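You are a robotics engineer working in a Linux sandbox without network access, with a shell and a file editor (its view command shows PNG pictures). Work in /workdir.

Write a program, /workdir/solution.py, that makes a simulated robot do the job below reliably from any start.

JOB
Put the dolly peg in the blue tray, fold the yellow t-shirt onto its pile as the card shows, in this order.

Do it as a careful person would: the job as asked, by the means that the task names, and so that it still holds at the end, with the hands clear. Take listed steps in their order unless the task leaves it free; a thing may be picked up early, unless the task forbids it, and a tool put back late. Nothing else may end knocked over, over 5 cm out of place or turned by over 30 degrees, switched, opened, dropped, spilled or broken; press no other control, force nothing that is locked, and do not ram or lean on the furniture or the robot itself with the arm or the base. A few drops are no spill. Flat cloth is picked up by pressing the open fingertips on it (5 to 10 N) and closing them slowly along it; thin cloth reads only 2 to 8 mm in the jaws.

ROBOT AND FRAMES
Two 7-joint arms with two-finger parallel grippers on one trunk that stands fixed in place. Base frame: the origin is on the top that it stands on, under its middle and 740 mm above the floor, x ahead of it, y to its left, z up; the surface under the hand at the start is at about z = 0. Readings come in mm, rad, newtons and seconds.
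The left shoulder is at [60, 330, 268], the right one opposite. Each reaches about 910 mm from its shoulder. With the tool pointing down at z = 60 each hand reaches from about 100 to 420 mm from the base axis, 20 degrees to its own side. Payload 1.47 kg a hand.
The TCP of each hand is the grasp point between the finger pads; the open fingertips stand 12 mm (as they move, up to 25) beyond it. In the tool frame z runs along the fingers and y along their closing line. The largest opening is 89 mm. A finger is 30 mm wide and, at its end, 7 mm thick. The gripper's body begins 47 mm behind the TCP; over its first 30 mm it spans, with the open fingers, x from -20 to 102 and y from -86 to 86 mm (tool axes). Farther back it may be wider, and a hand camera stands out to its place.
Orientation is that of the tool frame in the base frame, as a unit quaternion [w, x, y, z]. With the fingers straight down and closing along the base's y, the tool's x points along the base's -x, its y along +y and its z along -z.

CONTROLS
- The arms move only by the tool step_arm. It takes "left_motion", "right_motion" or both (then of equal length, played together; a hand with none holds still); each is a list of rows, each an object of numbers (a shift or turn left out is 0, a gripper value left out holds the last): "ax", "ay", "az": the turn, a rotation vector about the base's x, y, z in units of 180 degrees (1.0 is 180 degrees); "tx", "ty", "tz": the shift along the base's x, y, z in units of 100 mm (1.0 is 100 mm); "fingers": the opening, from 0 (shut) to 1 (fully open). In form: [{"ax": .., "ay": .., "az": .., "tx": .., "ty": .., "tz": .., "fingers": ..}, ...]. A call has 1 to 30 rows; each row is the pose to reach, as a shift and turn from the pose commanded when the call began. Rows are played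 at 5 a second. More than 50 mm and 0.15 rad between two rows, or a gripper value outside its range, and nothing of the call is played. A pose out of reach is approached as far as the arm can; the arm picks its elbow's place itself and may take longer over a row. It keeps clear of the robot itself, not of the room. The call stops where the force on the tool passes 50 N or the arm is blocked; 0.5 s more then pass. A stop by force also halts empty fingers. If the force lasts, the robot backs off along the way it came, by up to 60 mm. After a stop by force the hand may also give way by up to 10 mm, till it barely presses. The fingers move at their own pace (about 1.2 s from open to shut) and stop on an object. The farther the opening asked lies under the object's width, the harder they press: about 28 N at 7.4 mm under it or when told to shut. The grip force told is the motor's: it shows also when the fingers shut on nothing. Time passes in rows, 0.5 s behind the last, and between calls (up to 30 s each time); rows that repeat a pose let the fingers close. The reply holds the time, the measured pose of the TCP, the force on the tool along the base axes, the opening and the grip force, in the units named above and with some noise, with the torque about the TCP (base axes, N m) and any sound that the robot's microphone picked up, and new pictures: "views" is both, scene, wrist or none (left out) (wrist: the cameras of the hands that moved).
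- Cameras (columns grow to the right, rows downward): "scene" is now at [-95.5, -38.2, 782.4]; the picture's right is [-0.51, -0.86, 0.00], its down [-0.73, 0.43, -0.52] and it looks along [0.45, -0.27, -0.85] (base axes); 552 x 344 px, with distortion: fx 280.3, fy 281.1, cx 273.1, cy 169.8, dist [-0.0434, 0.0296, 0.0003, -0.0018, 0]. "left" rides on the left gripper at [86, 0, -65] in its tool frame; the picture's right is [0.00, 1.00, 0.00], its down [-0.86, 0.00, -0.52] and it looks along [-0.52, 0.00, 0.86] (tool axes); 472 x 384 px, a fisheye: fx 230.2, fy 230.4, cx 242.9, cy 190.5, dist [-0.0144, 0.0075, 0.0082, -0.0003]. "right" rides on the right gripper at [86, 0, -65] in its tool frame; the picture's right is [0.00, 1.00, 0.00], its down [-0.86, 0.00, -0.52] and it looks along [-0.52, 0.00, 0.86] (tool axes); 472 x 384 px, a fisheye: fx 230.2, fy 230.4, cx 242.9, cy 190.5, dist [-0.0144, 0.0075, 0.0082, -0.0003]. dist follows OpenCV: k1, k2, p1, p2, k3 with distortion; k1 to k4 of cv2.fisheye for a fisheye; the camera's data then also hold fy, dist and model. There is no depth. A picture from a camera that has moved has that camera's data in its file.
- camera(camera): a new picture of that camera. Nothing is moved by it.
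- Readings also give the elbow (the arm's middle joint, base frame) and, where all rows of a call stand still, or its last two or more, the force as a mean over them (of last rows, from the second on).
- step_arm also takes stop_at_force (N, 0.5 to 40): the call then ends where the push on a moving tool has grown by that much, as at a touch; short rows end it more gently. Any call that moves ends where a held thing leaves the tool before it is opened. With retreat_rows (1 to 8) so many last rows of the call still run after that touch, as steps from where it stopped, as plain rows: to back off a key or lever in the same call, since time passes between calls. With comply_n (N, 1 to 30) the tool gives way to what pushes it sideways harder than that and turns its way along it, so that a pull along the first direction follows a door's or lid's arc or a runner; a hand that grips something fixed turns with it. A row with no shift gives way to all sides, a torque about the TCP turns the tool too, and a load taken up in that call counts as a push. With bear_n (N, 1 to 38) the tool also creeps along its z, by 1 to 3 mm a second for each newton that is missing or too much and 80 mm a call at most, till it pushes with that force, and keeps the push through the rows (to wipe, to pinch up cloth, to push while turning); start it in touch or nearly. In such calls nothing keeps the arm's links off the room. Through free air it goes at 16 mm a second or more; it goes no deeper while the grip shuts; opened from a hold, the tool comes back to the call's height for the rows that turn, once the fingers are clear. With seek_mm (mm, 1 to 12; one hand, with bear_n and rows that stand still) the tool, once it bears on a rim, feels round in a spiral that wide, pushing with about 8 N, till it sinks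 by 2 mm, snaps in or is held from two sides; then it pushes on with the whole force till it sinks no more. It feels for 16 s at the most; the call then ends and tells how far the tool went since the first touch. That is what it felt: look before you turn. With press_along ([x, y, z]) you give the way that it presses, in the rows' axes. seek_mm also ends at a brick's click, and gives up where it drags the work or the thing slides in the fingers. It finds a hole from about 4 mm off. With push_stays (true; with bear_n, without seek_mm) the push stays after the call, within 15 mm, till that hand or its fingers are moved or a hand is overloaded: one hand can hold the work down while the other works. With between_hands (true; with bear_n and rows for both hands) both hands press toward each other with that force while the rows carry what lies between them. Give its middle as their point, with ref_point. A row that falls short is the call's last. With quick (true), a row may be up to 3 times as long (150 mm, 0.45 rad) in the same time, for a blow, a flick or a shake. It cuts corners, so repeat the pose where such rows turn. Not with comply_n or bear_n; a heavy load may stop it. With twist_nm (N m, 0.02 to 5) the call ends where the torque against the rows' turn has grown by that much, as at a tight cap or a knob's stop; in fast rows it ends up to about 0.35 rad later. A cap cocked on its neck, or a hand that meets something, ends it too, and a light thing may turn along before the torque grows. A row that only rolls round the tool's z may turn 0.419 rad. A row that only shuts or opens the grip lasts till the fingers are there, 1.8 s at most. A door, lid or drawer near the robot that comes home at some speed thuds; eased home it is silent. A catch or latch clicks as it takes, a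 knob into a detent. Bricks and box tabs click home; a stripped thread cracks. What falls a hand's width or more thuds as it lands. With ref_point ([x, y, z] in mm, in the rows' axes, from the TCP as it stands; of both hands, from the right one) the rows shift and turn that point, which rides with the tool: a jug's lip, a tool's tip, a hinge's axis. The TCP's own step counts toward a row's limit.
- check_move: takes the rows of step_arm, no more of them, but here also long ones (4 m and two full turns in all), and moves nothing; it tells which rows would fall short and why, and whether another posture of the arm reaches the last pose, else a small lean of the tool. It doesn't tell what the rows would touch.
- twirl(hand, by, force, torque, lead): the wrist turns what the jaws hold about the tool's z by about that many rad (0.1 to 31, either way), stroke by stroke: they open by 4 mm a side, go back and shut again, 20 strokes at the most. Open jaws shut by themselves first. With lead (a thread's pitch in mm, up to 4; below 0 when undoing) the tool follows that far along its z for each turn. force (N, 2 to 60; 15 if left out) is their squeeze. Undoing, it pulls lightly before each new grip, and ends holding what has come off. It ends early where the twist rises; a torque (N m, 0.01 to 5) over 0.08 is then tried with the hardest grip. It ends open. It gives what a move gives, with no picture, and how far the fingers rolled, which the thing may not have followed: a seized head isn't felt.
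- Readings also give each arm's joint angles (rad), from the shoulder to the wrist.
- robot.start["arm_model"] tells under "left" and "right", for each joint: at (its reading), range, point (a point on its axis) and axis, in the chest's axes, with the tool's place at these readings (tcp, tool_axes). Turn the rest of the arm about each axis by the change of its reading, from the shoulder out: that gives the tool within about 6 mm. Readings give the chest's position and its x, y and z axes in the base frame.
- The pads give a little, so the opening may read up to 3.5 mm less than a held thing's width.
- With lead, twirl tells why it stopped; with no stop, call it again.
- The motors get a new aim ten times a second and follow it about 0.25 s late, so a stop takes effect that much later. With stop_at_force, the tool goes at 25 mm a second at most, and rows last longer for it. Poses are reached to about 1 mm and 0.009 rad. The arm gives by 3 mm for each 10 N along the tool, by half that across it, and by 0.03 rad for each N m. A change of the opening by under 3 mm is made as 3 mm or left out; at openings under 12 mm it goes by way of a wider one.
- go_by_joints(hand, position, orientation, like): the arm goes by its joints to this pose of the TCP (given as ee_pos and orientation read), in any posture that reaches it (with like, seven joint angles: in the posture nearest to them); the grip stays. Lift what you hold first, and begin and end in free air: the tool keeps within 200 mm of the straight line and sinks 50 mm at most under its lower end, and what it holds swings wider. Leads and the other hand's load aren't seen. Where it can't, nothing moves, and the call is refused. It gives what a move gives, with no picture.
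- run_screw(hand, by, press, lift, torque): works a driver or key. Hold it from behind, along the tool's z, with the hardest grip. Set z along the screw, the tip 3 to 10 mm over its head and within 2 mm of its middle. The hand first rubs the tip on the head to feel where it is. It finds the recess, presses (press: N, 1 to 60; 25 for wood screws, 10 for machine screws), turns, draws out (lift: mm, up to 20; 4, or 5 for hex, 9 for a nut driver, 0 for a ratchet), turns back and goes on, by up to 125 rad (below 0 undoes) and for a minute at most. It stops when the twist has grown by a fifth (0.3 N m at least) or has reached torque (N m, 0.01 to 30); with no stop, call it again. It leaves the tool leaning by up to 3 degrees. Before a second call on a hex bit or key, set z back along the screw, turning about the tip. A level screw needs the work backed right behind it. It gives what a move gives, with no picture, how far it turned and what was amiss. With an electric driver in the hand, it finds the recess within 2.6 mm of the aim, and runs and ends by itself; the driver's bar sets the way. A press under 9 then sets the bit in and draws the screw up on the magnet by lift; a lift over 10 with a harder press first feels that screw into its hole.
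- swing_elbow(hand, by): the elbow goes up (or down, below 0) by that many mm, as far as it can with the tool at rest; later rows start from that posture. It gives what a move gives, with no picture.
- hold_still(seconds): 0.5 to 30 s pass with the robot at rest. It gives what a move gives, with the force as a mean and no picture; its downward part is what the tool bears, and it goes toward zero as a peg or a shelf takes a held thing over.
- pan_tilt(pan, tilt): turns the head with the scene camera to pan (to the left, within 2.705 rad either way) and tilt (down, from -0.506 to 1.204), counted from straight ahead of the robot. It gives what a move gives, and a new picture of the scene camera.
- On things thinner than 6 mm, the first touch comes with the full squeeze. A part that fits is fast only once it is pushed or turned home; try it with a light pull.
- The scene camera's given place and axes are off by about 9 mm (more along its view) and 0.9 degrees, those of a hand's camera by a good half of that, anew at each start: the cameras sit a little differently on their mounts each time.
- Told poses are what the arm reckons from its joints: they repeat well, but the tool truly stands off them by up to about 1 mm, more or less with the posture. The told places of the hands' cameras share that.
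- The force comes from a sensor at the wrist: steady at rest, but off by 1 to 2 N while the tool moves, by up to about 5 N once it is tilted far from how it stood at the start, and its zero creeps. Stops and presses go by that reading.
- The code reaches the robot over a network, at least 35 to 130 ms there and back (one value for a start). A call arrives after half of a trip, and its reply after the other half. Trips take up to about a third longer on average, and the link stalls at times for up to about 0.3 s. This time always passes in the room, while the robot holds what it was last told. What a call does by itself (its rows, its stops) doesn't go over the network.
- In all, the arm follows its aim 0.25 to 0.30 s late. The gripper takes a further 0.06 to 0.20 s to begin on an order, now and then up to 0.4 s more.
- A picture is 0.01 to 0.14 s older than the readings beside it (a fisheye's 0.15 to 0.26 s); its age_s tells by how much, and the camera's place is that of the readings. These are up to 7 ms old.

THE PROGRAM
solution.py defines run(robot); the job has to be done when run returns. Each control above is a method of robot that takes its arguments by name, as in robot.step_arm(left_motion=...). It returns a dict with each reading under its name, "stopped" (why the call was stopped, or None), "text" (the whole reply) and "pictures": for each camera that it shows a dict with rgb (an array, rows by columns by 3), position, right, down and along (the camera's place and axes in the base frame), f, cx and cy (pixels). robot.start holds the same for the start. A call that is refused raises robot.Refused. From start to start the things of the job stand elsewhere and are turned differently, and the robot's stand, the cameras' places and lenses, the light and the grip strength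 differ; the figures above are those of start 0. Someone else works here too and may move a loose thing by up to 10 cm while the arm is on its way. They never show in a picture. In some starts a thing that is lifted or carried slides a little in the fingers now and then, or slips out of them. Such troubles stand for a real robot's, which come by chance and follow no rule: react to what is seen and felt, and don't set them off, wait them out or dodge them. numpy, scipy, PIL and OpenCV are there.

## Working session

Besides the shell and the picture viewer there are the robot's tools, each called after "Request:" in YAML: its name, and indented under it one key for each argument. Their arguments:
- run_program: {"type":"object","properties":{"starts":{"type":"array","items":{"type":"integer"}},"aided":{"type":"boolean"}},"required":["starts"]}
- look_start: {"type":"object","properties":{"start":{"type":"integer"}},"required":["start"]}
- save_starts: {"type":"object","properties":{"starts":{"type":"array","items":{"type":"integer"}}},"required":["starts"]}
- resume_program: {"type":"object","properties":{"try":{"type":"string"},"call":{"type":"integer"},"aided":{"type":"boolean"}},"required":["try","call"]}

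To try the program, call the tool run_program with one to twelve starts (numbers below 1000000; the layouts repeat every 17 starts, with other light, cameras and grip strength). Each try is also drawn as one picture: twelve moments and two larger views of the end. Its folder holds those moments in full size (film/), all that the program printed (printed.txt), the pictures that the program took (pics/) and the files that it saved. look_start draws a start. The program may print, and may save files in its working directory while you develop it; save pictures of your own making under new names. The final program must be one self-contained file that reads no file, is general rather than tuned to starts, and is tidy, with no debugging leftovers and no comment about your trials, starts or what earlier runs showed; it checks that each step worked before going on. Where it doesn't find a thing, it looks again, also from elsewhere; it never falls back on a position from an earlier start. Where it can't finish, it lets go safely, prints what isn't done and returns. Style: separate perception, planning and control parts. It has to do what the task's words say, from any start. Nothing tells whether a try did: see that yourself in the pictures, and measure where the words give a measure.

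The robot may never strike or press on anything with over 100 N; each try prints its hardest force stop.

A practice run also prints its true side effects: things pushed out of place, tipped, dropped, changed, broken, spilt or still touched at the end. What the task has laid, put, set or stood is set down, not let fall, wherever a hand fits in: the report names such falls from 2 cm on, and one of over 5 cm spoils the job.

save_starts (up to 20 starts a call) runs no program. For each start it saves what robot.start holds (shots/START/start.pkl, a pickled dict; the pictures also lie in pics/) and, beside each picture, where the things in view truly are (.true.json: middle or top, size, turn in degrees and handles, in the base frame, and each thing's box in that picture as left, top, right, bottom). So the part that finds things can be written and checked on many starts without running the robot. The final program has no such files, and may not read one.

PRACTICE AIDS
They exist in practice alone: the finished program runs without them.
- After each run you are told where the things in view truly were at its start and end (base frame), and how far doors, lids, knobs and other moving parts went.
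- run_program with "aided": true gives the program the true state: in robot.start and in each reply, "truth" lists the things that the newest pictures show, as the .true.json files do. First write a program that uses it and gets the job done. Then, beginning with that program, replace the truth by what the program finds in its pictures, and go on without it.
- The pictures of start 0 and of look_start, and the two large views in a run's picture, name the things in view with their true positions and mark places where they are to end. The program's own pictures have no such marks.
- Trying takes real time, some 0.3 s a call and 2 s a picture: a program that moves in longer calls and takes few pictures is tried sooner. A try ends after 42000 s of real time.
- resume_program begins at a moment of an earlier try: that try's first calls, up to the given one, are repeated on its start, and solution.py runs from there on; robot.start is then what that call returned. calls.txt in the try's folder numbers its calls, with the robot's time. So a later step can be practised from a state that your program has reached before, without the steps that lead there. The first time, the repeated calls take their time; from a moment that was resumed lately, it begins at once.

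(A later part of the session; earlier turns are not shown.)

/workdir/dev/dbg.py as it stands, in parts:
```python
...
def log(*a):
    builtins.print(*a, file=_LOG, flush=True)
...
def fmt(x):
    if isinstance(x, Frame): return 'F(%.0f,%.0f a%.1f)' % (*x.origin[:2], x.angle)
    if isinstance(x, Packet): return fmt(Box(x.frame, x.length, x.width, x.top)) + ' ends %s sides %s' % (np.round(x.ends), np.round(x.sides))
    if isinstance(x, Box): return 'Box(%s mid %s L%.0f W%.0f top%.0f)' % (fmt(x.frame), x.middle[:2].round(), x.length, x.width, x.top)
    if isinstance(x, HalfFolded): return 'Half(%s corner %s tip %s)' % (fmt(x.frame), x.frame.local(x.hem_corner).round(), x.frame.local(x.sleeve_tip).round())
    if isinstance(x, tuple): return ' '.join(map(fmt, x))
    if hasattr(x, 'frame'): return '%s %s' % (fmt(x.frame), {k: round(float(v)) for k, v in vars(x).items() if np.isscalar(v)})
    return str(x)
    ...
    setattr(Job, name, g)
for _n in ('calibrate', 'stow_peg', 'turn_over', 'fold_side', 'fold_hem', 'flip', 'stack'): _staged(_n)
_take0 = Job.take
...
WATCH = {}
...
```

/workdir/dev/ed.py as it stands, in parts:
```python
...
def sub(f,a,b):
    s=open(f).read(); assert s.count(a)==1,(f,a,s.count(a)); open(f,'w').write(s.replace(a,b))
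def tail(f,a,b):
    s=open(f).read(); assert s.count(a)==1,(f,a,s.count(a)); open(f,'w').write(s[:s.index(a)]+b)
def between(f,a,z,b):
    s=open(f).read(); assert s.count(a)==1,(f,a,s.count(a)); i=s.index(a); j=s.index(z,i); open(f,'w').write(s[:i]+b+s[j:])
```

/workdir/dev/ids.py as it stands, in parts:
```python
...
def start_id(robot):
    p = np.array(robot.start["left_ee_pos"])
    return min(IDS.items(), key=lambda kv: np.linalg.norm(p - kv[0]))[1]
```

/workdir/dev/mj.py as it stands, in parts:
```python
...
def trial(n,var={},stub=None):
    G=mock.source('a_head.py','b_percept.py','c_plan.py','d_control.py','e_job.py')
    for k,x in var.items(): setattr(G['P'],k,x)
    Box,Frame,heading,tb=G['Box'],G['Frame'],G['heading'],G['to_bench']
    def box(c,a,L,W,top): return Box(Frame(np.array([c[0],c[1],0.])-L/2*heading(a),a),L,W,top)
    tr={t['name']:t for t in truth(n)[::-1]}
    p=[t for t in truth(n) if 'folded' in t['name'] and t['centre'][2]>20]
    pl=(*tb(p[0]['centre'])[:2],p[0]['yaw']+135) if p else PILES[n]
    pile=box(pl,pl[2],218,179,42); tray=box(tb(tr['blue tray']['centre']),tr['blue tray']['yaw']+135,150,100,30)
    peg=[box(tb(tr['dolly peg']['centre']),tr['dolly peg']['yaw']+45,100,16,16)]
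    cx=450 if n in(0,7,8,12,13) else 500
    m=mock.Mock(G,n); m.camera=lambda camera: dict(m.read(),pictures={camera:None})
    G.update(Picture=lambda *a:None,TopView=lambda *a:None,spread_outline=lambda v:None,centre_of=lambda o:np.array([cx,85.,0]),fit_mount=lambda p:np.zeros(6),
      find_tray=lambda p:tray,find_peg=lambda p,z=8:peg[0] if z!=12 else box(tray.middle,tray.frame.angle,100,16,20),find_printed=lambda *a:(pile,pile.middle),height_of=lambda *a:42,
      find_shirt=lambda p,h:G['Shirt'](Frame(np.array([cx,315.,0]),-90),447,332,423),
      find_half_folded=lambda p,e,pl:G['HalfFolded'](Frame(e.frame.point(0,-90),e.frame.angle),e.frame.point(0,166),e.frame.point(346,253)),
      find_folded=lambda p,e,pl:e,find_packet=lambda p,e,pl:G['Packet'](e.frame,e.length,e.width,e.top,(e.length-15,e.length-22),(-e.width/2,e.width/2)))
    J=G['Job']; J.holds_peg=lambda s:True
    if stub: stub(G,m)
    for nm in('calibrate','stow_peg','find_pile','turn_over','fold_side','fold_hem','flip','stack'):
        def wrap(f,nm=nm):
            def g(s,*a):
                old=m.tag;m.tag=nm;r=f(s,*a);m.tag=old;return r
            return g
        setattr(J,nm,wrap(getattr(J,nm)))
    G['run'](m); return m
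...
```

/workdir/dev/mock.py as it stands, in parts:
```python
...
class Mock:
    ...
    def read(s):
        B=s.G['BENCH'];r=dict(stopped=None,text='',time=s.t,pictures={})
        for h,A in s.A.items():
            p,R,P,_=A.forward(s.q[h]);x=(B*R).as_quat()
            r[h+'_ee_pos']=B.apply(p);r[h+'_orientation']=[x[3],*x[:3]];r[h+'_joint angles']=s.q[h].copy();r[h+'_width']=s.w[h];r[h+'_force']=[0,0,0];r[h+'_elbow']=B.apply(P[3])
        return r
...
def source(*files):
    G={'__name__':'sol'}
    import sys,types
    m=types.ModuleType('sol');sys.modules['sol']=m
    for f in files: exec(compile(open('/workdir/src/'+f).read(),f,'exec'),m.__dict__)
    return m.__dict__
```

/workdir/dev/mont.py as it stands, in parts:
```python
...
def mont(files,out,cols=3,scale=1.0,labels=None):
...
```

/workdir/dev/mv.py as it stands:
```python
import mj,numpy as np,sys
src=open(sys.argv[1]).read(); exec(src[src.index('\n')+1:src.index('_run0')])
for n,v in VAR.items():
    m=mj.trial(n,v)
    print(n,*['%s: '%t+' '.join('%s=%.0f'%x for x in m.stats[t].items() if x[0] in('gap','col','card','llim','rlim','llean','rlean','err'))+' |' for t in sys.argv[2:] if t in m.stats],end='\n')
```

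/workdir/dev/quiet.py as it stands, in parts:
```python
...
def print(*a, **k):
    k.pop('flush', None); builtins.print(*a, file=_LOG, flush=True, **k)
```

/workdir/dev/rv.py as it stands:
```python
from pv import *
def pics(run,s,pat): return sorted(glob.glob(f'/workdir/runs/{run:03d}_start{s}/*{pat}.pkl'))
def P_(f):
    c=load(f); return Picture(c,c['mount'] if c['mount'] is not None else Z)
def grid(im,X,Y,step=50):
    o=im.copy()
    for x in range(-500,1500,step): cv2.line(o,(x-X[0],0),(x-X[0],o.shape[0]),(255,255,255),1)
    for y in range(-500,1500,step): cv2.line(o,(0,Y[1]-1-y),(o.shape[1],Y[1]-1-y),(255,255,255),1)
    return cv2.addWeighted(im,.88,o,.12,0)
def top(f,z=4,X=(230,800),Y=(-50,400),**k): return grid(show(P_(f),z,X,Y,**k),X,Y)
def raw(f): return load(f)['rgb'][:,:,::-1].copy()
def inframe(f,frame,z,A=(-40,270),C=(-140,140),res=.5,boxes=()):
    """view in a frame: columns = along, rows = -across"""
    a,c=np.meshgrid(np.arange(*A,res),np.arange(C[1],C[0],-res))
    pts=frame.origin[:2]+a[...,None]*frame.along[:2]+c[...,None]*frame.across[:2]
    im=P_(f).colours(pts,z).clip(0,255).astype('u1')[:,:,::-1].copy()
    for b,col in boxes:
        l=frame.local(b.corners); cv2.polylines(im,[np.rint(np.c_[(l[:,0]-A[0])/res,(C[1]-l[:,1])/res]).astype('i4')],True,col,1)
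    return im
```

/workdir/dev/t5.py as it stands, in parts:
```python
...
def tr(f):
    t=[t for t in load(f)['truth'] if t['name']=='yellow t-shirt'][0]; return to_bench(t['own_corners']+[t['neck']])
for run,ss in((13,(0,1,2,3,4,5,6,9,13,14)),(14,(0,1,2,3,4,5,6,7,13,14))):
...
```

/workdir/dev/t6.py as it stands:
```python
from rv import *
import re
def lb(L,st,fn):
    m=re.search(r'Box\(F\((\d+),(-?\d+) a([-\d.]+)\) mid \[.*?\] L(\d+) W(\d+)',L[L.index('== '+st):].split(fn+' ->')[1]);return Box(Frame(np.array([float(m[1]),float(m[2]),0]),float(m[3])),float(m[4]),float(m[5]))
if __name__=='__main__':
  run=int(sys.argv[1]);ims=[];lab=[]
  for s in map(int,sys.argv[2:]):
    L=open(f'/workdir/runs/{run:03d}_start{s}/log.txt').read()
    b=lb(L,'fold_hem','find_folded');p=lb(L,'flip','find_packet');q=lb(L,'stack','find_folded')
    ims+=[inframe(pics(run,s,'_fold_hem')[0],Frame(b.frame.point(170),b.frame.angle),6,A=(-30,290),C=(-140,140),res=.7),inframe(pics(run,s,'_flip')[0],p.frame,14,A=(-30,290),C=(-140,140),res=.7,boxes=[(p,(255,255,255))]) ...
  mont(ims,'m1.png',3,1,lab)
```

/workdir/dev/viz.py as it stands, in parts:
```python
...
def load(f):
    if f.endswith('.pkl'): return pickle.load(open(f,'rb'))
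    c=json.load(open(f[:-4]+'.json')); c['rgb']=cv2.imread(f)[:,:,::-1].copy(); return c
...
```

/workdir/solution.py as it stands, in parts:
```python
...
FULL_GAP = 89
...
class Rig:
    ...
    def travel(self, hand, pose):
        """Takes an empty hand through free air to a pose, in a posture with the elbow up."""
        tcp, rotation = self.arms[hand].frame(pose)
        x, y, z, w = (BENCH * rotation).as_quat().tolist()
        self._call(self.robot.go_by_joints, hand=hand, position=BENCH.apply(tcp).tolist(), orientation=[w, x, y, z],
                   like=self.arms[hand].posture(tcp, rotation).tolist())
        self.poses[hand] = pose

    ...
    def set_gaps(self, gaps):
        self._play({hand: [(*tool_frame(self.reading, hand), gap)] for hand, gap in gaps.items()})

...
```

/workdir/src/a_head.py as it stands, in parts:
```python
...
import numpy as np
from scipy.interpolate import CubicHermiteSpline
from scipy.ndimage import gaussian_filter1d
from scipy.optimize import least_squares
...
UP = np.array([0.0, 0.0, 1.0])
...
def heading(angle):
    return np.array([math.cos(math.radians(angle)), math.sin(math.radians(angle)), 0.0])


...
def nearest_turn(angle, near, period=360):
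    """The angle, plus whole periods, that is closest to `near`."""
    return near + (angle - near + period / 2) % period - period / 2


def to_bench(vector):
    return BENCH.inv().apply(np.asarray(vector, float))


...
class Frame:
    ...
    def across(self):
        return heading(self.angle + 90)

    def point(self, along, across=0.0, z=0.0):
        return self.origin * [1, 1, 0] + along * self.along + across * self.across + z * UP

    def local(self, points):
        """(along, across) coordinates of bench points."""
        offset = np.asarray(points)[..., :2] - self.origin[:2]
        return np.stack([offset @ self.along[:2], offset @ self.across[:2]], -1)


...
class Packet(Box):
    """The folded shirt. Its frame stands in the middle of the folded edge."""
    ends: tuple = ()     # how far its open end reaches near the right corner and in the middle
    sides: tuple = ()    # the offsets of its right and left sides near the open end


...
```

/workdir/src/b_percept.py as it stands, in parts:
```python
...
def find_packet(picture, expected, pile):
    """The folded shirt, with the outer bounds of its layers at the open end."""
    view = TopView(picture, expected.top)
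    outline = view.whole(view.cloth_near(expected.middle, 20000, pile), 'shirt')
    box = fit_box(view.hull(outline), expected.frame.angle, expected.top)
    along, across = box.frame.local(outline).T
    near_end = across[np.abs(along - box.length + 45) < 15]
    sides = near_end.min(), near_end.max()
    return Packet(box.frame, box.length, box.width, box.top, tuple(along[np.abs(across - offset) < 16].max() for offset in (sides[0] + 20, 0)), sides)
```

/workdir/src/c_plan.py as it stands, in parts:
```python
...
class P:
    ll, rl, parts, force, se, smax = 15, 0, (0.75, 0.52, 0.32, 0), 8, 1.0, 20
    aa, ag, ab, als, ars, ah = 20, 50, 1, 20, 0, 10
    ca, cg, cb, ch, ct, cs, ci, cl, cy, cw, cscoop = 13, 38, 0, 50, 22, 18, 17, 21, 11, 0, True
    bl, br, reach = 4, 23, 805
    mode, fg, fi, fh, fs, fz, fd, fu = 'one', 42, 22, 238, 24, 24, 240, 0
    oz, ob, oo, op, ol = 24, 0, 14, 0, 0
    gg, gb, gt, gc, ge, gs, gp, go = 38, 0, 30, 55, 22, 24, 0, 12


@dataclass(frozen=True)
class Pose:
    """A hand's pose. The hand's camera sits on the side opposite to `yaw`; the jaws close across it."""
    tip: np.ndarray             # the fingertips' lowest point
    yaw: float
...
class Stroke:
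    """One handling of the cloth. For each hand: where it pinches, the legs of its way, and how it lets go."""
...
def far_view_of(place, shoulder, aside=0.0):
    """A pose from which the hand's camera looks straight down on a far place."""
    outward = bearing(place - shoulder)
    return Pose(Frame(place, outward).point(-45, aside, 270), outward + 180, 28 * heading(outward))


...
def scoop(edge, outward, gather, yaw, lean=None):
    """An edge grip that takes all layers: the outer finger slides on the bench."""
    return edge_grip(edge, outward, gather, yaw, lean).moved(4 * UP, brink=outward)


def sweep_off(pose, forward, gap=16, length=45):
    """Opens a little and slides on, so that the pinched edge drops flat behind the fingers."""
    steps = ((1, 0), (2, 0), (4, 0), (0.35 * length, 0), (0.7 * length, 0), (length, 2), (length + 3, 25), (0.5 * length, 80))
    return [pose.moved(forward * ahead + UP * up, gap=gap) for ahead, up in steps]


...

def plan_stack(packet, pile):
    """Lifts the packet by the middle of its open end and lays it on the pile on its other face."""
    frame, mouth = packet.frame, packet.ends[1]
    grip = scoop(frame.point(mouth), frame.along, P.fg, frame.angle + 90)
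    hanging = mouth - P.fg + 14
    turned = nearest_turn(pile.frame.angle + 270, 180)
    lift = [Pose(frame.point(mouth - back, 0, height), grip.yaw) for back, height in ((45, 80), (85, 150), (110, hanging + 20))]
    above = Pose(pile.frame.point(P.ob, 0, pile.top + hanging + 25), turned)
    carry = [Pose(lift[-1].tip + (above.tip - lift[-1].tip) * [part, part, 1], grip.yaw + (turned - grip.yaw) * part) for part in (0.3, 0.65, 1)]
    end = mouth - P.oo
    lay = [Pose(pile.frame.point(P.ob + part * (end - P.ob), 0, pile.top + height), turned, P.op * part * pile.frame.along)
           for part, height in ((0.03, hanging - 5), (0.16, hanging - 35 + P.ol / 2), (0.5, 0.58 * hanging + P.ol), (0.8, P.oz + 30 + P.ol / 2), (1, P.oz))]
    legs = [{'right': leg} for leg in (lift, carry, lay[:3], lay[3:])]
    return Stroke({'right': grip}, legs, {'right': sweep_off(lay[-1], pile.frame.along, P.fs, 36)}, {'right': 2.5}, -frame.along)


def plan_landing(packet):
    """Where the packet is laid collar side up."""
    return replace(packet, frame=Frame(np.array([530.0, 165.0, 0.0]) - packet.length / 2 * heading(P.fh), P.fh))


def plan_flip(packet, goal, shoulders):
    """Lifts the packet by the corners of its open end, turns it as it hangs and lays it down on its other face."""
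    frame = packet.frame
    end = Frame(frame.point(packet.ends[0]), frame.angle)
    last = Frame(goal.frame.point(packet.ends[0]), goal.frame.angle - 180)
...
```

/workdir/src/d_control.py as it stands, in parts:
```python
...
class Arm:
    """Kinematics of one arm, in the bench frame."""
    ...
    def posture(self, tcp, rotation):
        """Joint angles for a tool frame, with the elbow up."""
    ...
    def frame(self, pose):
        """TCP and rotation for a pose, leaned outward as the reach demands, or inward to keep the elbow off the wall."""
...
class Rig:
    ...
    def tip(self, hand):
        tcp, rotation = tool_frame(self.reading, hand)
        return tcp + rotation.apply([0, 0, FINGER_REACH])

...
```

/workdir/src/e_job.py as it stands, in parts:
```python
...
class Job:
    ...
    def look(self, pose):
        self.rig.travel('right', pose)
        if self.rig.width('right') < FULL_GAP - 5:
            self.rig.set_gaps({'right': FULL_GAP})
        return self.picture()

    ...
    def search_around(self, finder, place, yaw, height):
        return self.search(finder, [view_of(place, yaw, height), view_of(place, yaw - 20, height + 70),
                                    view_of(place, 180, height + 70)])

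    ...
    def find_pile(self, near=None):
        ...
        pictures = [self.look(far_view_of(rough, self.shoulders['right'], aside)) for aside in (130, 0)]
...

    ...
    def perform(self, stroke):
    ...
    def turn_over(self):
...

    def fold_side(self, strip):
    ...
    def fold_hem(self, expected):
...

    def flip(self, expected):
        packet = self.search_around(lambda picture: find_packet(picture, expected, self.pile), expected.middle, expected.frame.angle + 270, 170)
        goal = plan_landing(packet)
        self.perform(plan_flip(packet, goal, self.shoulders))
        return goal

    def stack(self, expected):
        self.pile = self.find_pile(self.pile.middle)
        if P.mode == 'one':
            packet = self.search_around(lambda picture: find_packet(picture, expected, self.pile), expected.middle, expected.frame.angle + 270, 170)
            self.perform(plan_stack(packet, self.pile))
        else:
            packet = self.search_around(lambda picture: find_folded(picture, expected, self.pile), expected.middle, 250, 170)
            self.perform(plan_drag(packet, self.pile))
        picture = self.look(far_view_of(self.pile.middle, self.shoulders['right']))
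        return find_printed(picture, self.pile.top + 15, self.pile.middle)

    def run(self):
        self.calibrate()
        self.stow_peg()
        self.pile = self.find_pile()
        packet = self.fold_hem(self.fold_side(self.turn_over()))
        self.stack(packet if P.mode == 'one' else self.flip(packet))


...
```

View /workdir/dev/m1.png

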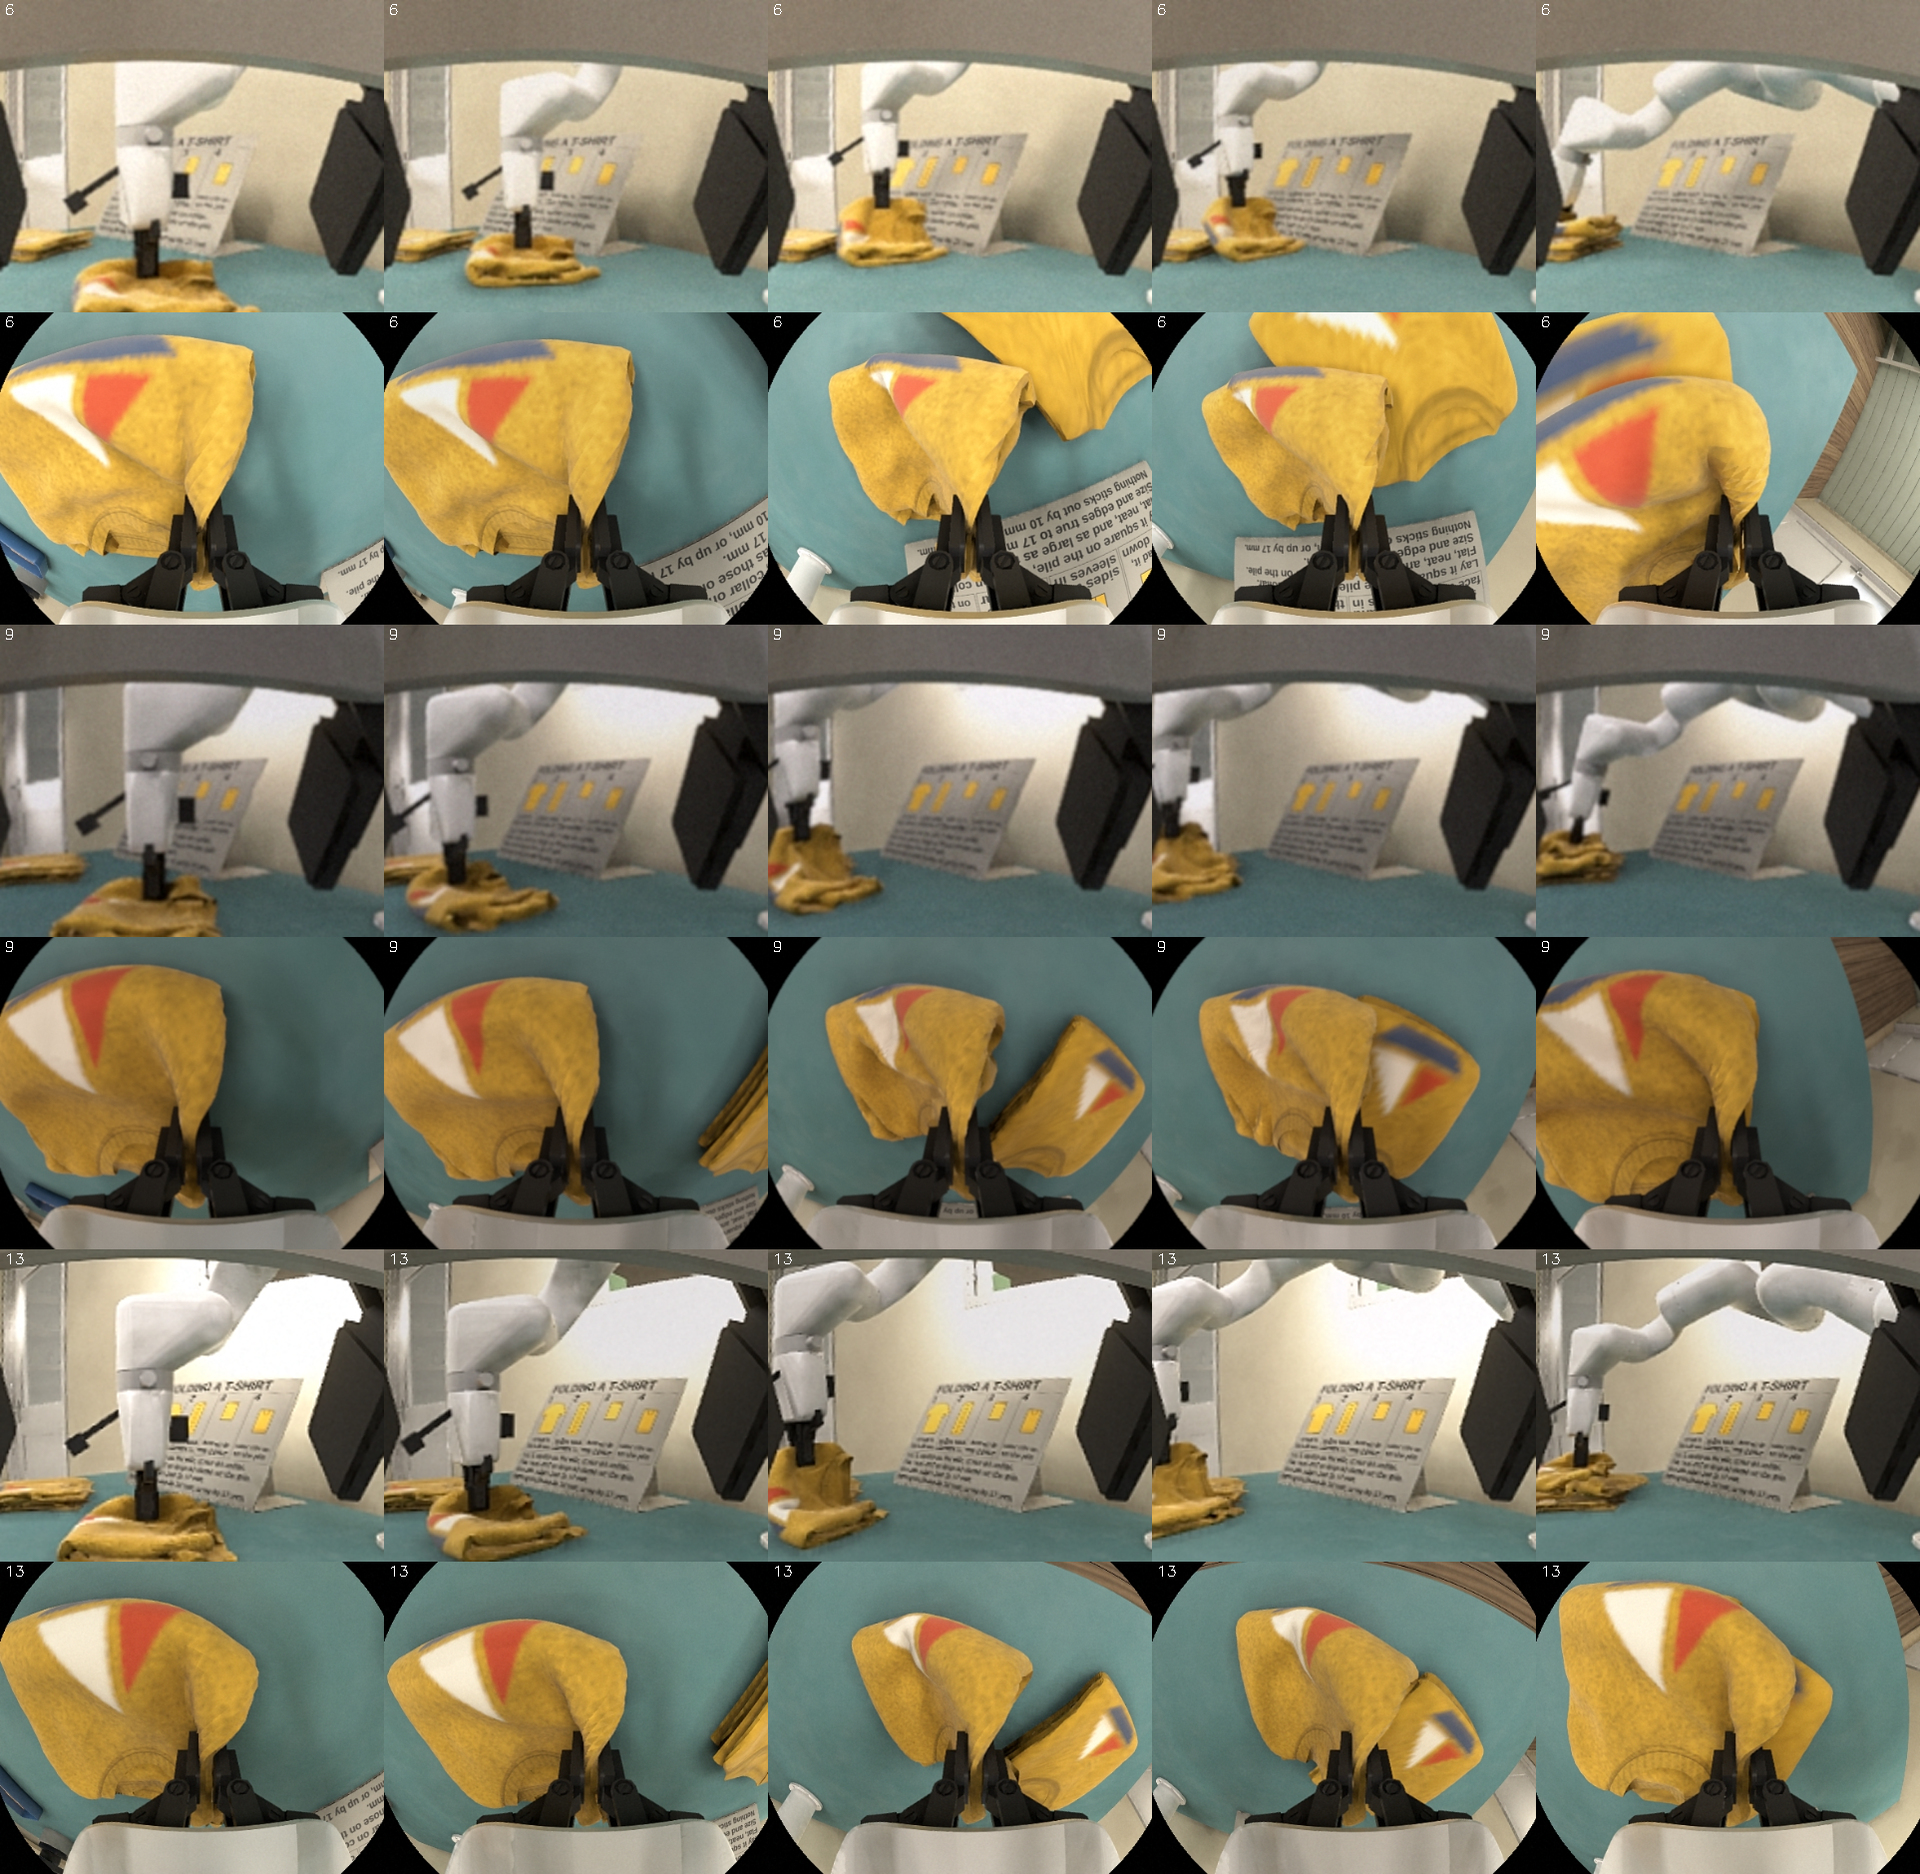

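```bash
cd /workdir/dev; cat > t8.py <<'EOF'
from t6 import *
run=int(sys.argv[1]);ims=[];lab=[]
for s in map(int,sys.argv[2:]):
    L=open(f'/workdir/runs/{run:03d}_start{s}/log.txt').read()
    two='== flip' in L
    b=lb(L,'fold_hem','find_folded');p=lb(L,'flip' if two else 'stack','find_packet')
    seg=L[:L.index('find_packet ->')];f=f'/workdir/runs/{run:03d}_start{s}/'+re.findall(r'pic (\S+)',seg)[-1]+'.pkl'
    t=[t for t in load(f)['truth'] if t['name']=='yellow t-shirt'][0]
    print(s,L.split('\n')[0][10:],'strip %.0fx%.0f'%(b.length,b.width),'packet %.0fx%.0f'%(p.length,p.width),p.frame.local(to_bench(t['own_corners']+[t['neck']])).round().astype(int).tolist(),t['top_z'])
    ims+=[inframe(f,p.frame,14,A=(-20,260),C=(-120,120),res=.6,boxes=[(p,(255,255,255))])];lab+=[str(s)]
mont(ims,'m1.png',4,1,lab)
EOF
python3 t8.py 17 0 1 2 3 4 5 7 10 6 9 12 13
```

```text
0 {} strip 441x182 packet 223x195 [[221, -31], [221, 51], [103, -46], [105, 63], [198, 2]] 36.0
1 {'bl': -9, 'als': 26, 'ci': 13, 'cw': 3} strip 443x167 packet 221x185 [[213, -15], [215, 36], [105, -84], [128, 62], [207, -8]] 36.0
2 {'bl': -9, 'als': 26, 'ci': 13, 'fg': 52, 'op': 15, 'cw': 6} strip 442x173 packet 222x204 [[166, -24], [221, 27], [108, -33], [91, 79], [190, 27]] 53.0
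3 {'fg': 34, 'se': 2, 'cw': 4} strip 444x179 packet 220x192 [[203, -22], [209, 43], [116, -47], [120, 68], [207, 4]] 37.0
4 {'bl': -9, 'als': 26, 'ci': 13, 'fg': 36, 'cw': 4, 'ol': 20} strip 441x167 packet 216x187 [[206, -19], [211, 41], [116, -49], [118, 79], [209, 11]] 42.0
5 {'bl': -9, 'als': 26, 'ci': 13, 'cl': 26, 'se': 2.5, 'op': 20} strip 442x175 packet 231x195 [[206, -14], [201, 43], [116, -66], [130, 57], [214, -18]] 35.0
7 {'cl': 26, 'fg': 50, 'cscoop': False, 'oz': 34, 'cw': 7} strip 438x178 packet 225x200 [[191, -35], [215, 60], [123, -43], [126, 67], [213, 7]] 44.0
10  {'bl': -9, 'als': 26, 'ci': 13, 'se': 0, 'ob': -15, 'fs': 34, 'cw': 2} strip 444x167 packet 227x183 [[221, -25], [222, 18], [110, -55], [98, 79], [191, 18]] 34.0
6 {'mode': 'two', 'cl': 30, 'reach': 785, 'cw': 3} strip 436x179 packet 223x196 [[211, -38], [206, 45], [118, -45], [120, 74], [212, 15]] 44.0
9 {'mode': 'two', 'cl': 30, 'reach': 785, 'fu': 90, 'se': 2.5, 'cw': 6} strip 438x178 packet 224x197 [[204, -30], [203, 55], [114, -49], [120, 65], [213, 6]] 38.0
12  {'mode': 'two', 'cl': 30, 'reach': 785, 'fu': 45, 'fg': 34, 'cw': 4} strip 437x179 packet 219x195 [[210, -21], [161, 51], [104, -52], [112, 56], [205, -5]] 52.0
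13  {'mode': 'two', 'cl': 26, 'reach': 785, 'fu': 90, 'fg': 48, 'gg': 48} strip 439x180 packet 218x195 [[201, -23], [213, 44], [109, -45], [119, 72], [206, 9]] 39.0
```

View /workdir/dev/m1.png

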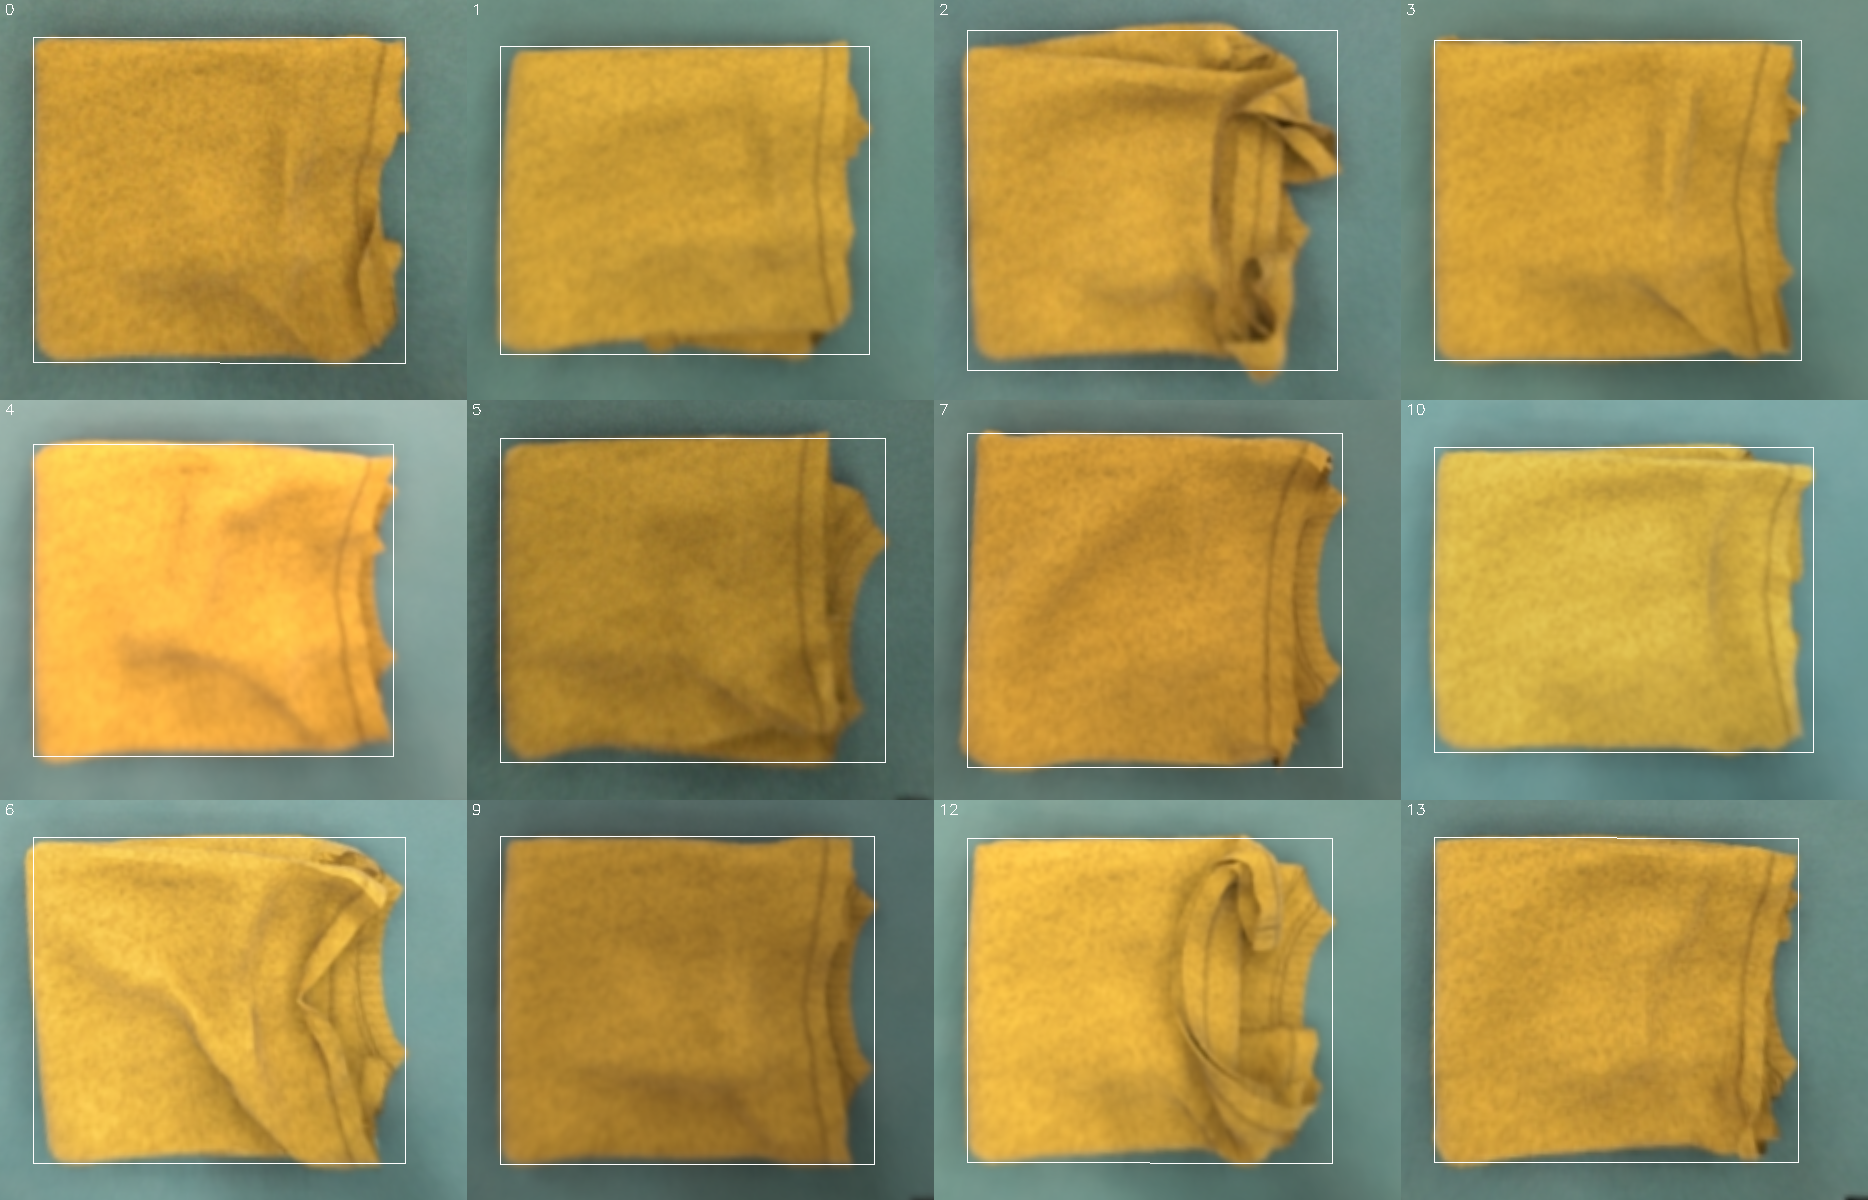

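```bash
cd /workdir/dev; mkdir -p old017; cp ../src/*.py old017/; python3 - <<'EOF'
from ed import *
tail('c_plan.py','def plan_stack(packet, pile):','''def plan_stack(packet, pile):
    """Lifts the packet by one of its stiff sides, carries it hanging, and lays it on the pile on its other face."""
    frame, side = packet.frame, P.side
    station = P.sa * packet.length
    edge = packet.sides[side > 0]
    grip = scoop(frame.point(station, edge), side * frame.across, P.sg, frame.angle + 360)
    hanging = packet.width - P.sg / 2

    def arc(foot, way, degrees, radius):
        return foot + radius * (way * math.cos(math.radians(degrees)) + UP * math.sin(math.radians(degrees)))

    foot = frame.point(station, edge - side * packet.width)
    lift = [Pose(arc(foot, side * frame.across, degrees, hanging), grip.yaw) for degrees in (25, 50, 75)]
    lift.append(Pose(foot + side * 15 * frame.across + (pile.top + hanging + 20) * UP, grip.yaw))
    way, yaw = -side * pile.frame.across, nearest_turn(pile.frame.angle, 270)
    foot = pile.frame.point(station + (pile.length - packet.length) / 2, 0, pile.top) - way * (packet.width / 2 + P.sb)
    above = foot + (hanging + 20) * UP
    carry = [Pose(lift[-1].tip + (above - lift[-1].tip) * part, grip.yaw + (yaw - grip.yaw) * part) for part in (0.3, 0.65, 1)]
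    end = foot + way * (packet.width + P.sb - P.so) + P.sz * UP
    lay = [Pose(arc(foot, way, degrees, hanging * part), yaw, -P.sl * (1 - degrees / 90) * way)
           for degrees, part in ((85, 0.97), (70, 0.96), (50, P.sr), (28, (1 + P.sr) / 2))]
    lay.append(Pose(end, yaw, -P.sl * way))
    legs = [{'right': leg} for leg in (lift, carry, lay[:3], lay[3:])]
    return Stroke({'right': grip}, legs, {'right': sweep_off(lay[-1], way, P.ss, 34)}, {'right': P.st}, -side * frame.across)
''')
between('c_plan.py',"    mode, fg, fi","\n\n@dataclass(frozen=True)\nclass Pose","    side, sa, sg, sb, so, sz, sl, sr, ss, st = 1, 0.53, 44, 0, 14, 16, 30, 0.95, 22, 4.0\n")
sub('c_plan.py',"13, 38, 0, 50, 22, 18, 17, 21, 11, 0, True","13, 38, 0, 50, 22, 18, 17, 26, 11, 2, True")
between('e_job.py',"    def flip(self, expected):","        picture = self.look(far_view_of(self.pile.middle",'''    def stack(self, expected):
        self.pile = self.find_pile(self.pile.middle)
        packet = self.search_around(lambda picture: find_packet(picture, expected, self.pile), expected.middle, expected.frame.angle + 270, 170)
        self.perform(plan_stack(packet, self.pile))
''')
sub('e_job.py',"""        packet = self.fold_hem(self.fold_side(self.turn_over()))
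        self.stack(packet if P.mode == 'one' else self.flip(packet))""","        self.stack(self.fold_hem(self.fold_side(self.turn_over())))")
tail('b_percept.py',"    along, across = box.frame.local(outline).T\n    near_end","""    along, across = box.frame.local(outline).T
    midway = across[np.abs(along - 0.55 * box.length) < 20]
    return Packet(box.frame, box.length, box.width, box.top, (midway.min(), midway.max()))
""")
sub('b_percept.py','with the outer bounds of its layers at the open end','with the outer bounds of its layers halfway along')
sub('a_head.py',"    ends: tuple = ()     # how far its open end reaches near the right corner and in the middle\n","")
sub('a_head.py',"its right and left sides near the open end","its right and left sides, halfway along")
sub('a_head.py',"from scipy.interpolate import CubicHermiteSpline\n","")
EOF
cd /workdir/dev
sed -i "s/ + ' ends %s sides %s' % (np.round(x.ends), np.round(x.sides))/ + ' sides %s' % np.round(x.sides)/; s/'fold_hem', 'flip', 'stack'): _staged/'fold_hem', 'stack'): _staged/" dbg.py
sed -i "s/(e.length-15,e.length-22),//; s/'fold_hem','flip','stack'/'fold_hem','stack'/" mj.py
cat > e10.py <<'EOF'
WATCH.update(stack=['right', 'left'], fold_hem=['left'])
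M_ = dict(bl=-2, als=23, ci=15); A_ = dict(side=-1, sl=10, sz=22)
VAR = {0: dict(), 1: dict(M_, ch=36), 2: dict(ch=30, sl=45, sz=12), 3: dict(ch=36, sa=0.6, sg=52), 4: dict(M_, ch=42, sb=-15), 5: dict(ch=30, cscoop=False, sl=15, sz=22), 6: dict(ch=36, sr=0.85), 10: dict(M_, ch=30, sg=36, sb=12),
       7: dict(A_, ch=36, cscoop=False), 9: dict(A_, ch=42, sa=0.6), 12: dict(A_, ch=30, sl=30, sz=16), 13: dict(A_, **M_, ch=36, sl=30, sz=16, sg=52)}
_run0 = run
_stack0 = Job.stack
def _stack1(self, *a):
    self.rig.travel('left', Pose((340, 420, 110), 325, 40 * heading(-35), FULL_GAP)); self.rig.set_gaps({'left': FULL_GAP})
    return _stack0(self, *a)
Job.stack = _stack1
def run(robot):
    v = VAR.get(start_id(robot), {}); log('variant', start_id(robot), v)
    for k, x in v.items(): setattr(P, k, x)
    try: _run0(robot)
    except Exception: log(traceback.format_exc()); raise
EOF
python3 mv.py e10.py fold_hem stack; ./mk.sh dbg.py ids.py e10.py; python3 -c "import ast;ast.parse(open('/workdir/solution.py').read())"
```

```text
0 fold_hem: gap=46 col=131 card=97 llim=90 llean=-26 rlim=20 rlean=-22 err=-0 | stack: gap=243 col=204 card=102 llim=112 llean=-0 rlim=66 rlean=-30 err=-0 |
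1 fold_hem: gap=56 col=135 card=101 llim=89 llean=-27 rlim=21 rlean=-22 err=-0 | stack: gap=239 col=209 card=99 llim=112 llean=-0 rlim=66 rlean=-30 err=-0 |
2 fold_hem: gap=47 col=132 card=93 llim=89 llean=-26 rlim=20 rlean=-22 err=-0 | stack: gap=242 col=204 card=97 llim=112 llean=-0 rlim=67 rlean=-45 err=-0 |
3 fold_hem: gap=46 col=131 card=93 llim=90 llean=-26 rlim=20 rlean=-22 err=-0 | stack: gap=255 col=208 card=101 llim=112 llean=-0 rlim=65 rlean=-30 err=-0 |
4 fold_hem: gap=45 col=129 card=93 llim=89 llean=-26 rlim=20 rlean=-22 err=-0 | stack: gap=243 col=204 card=107 llim=112 llean=-0 rlim=66 rlean=-34 err=-0 |
5 fold_hem: gap=46 col=132 card=92 llim=89 llean=-26 rlim=20 rlean=-22 err=-0 | stack: gap=242 col=205 card=103 llim=112 llean=-0 rlim=67 rlean=-37 err=-0 |
6 fold_hem: gap=46 col=131 card=93 llim=90 llean=-26 rlim=20 rlean=-22 err=-0 | stack: gap=243 col=204 card=96 llim=112 llean=-0 rlim=66 rlean=-40 err=-0 |
10 fold_hem: gap=51 col=131 card=94 llim=89 llean=-26 rlim=21 rlean=-22 err=-0 | stack: gap=240 col=207 card=93 llim=112 llean=-0 rlim=67 rlean=-31 err=-0 |
7 fold_hem: gap=46 col=131 card=93 llim=90 llean=-26 rlim=20 rlean=-22 err=-0 | stack: gap=234 col=117 card=89 llim=112 llean=-0 rlim=0 rlean=-31 err=-70 |
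9 fold_hem: gap=46 col=131 card=95 llim=90 llean=-26 rlim=20 rlean=-22 err=-0 | stack: gap=247 col=127 card=59 llim=112 llean=-0 rlim=0 rlean=-28 err=-58 |
12 fold_hem: gap=46 col=131 card=91 llim=90 llean=-26 rlim=20 rlean=-22 err=-0 | stack: gap=234 col=117 card=73 llim=112 llean=-0 rlim=0 rlean=-28 err=-70 |
13 fold_hem: gap=45 col=129 card=91 llim=89 llean=-26 rlim=20 rlean=-22 err=-0 | stack: gap=234 col=121 card=48 llim=112 llean=-0 rlim=0 rlean=-28 err=-89 |
```

```bash
cd /workdir/dev; cat > /tmp/t.py <<'EOF'
import mj,numpy as np,sys
def stub(G,m):
    R=G['Rig']; c0=R._call
    def c(s,control,**a):
        c0(s,control,**a)
        if m.tag=='stack': print(np.round(s.tip('right')),np.round(s.reading['right_joint angles'],2))
    R._call=c
m=mj.trial(int(sys.argv[1]),eval(sys.argv[2]),stub)
EOF
PYTHONPATH=.:$PYTHONPATH python3 /tmp/t.py 12 "dict(side=-1)"; echo;  PYTHONPATH=.:$PYTHONPATH python3 /tmp/t.py 12 "dict(side=1)"
```

```text
[483. 139. 170.] [ 0.23 -0.23  0.    2.38  0.    0.99 -0.3 ]
[483. 139. 170.] [ 0.23 -0.23  0.    2.38  0.    0.99 -0.3 ]
[468.  57. 117.] [ 0.13 -0.28  0.    2.58  0.    0.99 -1.97]
[468.  57.   8.] [ 0.13 -0.07 -0.    2.81  0.    0.4  -1.97]
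[468.  57.  11.] [ 0.13 -0.08 -0.    2.81  0.    0.41 -1.97]
[468.  58.   7.] [ 0.2  -0.11 -0.06  2.92  0.24  0.2  -2.19]
[469.  58.   6.] [ 0.28 -0.11 -0.12  2.94  0.41  0.14 -2.33]
[469.  58.   6.] [ 0.44 -0.11 -0.23  2.96  0.68  0.08 -2.56]
[469.  58.   6.] [ 0.82 -0.09 -0.52  2.9   1.35  0.03 -3.05]
[469.  58.   6.] [ 0.84 -0.08 -0.54  2.87  1.61  0.03 -3.05]
[468.  58.   6.] [ 0.78 -0.07 -0.48  2.85  1.76  0.04 -3.05]
[468.  57.  29.] [ 0.13 -0.15 -0.    2.8  -0.    0.49 -1.97]
[510. 213. 240.] [ 0.18 -0.03  0.08  1.97  0.    1.2  -1.84]
[797.  69. 240.] [-0.14  0.38 -0.23  1.45  0.09  1.32 -1.37]
[900.  91. 174.] [-0.29  0.86 -0.2   0.88  0.2   1.4  -1.45]
[974. 106.  66.] [-0.34  1.06 -0.15  0.89  0.27  0.99 -1.56]
[991. 110. 147.] [-0.34  0.95 -0.16  0.9   0.27  1.   -1.56]
[850.  77. 277.] [-0.35  0.15  0.    1.84  0.    0.66 -0.  ]
[850.  77. 277.] [-0.35  0.15  0.    1.84  0.    0.66 -0.  ]
[850.  77. 277.] [-0.35  0.15  0.    1.84  0.    0.66 -0.  ]

[483. 139. 170.] [ 0.23 -0.23  0.    2.38  0.    0.99 -0.3 ]
[483. 139. 170.] [ 0.23 -0.23  0.    2.38  0.    0.99 -0.3 ]
[509. 209. 115.] [ 0.26  0.09  0.    2.2  -0.    0.85 -1.84]
[509. 209.   8.] [ 0.26  0.32  0.    2.27  0.    0.55 -1.84]
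[509. 209.  11.] [ 0.26  0.31  0.    2.27  0.    0.56 -1.84]
[509. 209.   7.] [ 0.29  0.4  -0.02  2.12 -0.04  0.77 -1.79]
[509. 209.   6.] [ 0.29  0.43 -0.02  2.07 -0.05  0.83 -1.78]
[509. 209.   6.] [ 0.3   0.46 -0.02  2.01 -0.06  0.91 -1.77]
[509. 209.   6.] [ 0.31  0.52 -0.02  1.91 -0.07  1.02 -1.76]
[509. 209.   6.] [ 0.32  0.54 -0.03  1.88 -0.07  1.06 -1.75]
[509. 209.   6.] [ 0.32  0.54 -0.03  1.88 -0.07  1.06 -1.75]
[509. 209.  29.] [ 0.26  0.27 -0.    2.27  0.    0.61 -1.84]
[467.  53. 242.] [ 0.2  -0.42 -0.06  2.31 -0.02  1.4  -1.95]
[733.  82. 240.] [-0.    0.2  -0.27  1.7   0.06  1.25 -1.82]
[988. 109. 244.] [-0.23  0.85 -0.34  0.84  0.3   1.1  -1.49]
[885.  87. 175.] [-0.03  0.55 -0.4   1.48  0.2   0.92 -1.45]
[811.  72.  66.] [ 0.18  0.43 -0.47  2.22  0.11  0.04 -1.31]
[794.  68. 146.] [ 0.51  0.22 -0.81  2.26 -0.02  0.23 -1.23]
[850.  77. 277.] [-0.35  0.15  0.    1.84  0.    0.66 -0.  ]
[850.  77. 277.] [-0.35  0.15  0.    1.84  0.    0.66 -0.  ]
[850.  77. 277.] [-0.35  0.15  0.    1.84  0.    0.66 -0.  ]
```

```bash
cd /workdir/dev; python3 - <<'EOF'
import mock,numpy as np,pickle
G=mock.source('a_head.py','b_percept.py','c_plan.py','d_control.py');globals().update({k:v for k,v in G.items() if not k.startswith('__')})
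A=Arm(pickle.load(open('/workdir/shots/0/start.pkl','rb')),'right')
for r in (300,350,400,450,500,550,600,650,700,750):
    print(r,*['%5.2f'%A.posture(*A.frame(Pose(A.shoulder*[1,1,0]+r*heading(25)+60*UP,270,l*heading(25))))[5] for l in (0,10,15,20,25,30,40)])
EOF
```

```text
300  0.75  0.75  0.75  0.75  0.75  0.75  0.75
350  0.62  0.50  0.50  0.50  0.50  0.50  0.50
400  0.64  0.39  0.25  0.25  0.25  0.25  0.25
450  0.68  0.42  0.28  0.13 -0.02 -0.08 -0.08
500  0.74  0.47  0.32  0.18  0.03 -0.13 -0.43
550  0.81  0.53  0.39  0.24  0.09 -0.07 -0.39
600  0.90  0.61  0.46  0.31  0.16  0.00 -0.31
650  1.02  0.71  0.55  0.40  0.24  0.09 -0.22
700  1.21  0.83  0.66  0.50  0.34  0.19 -0.12
750  1.03  1.03  0.82  0.64  0.47  0.30 -0.01
```

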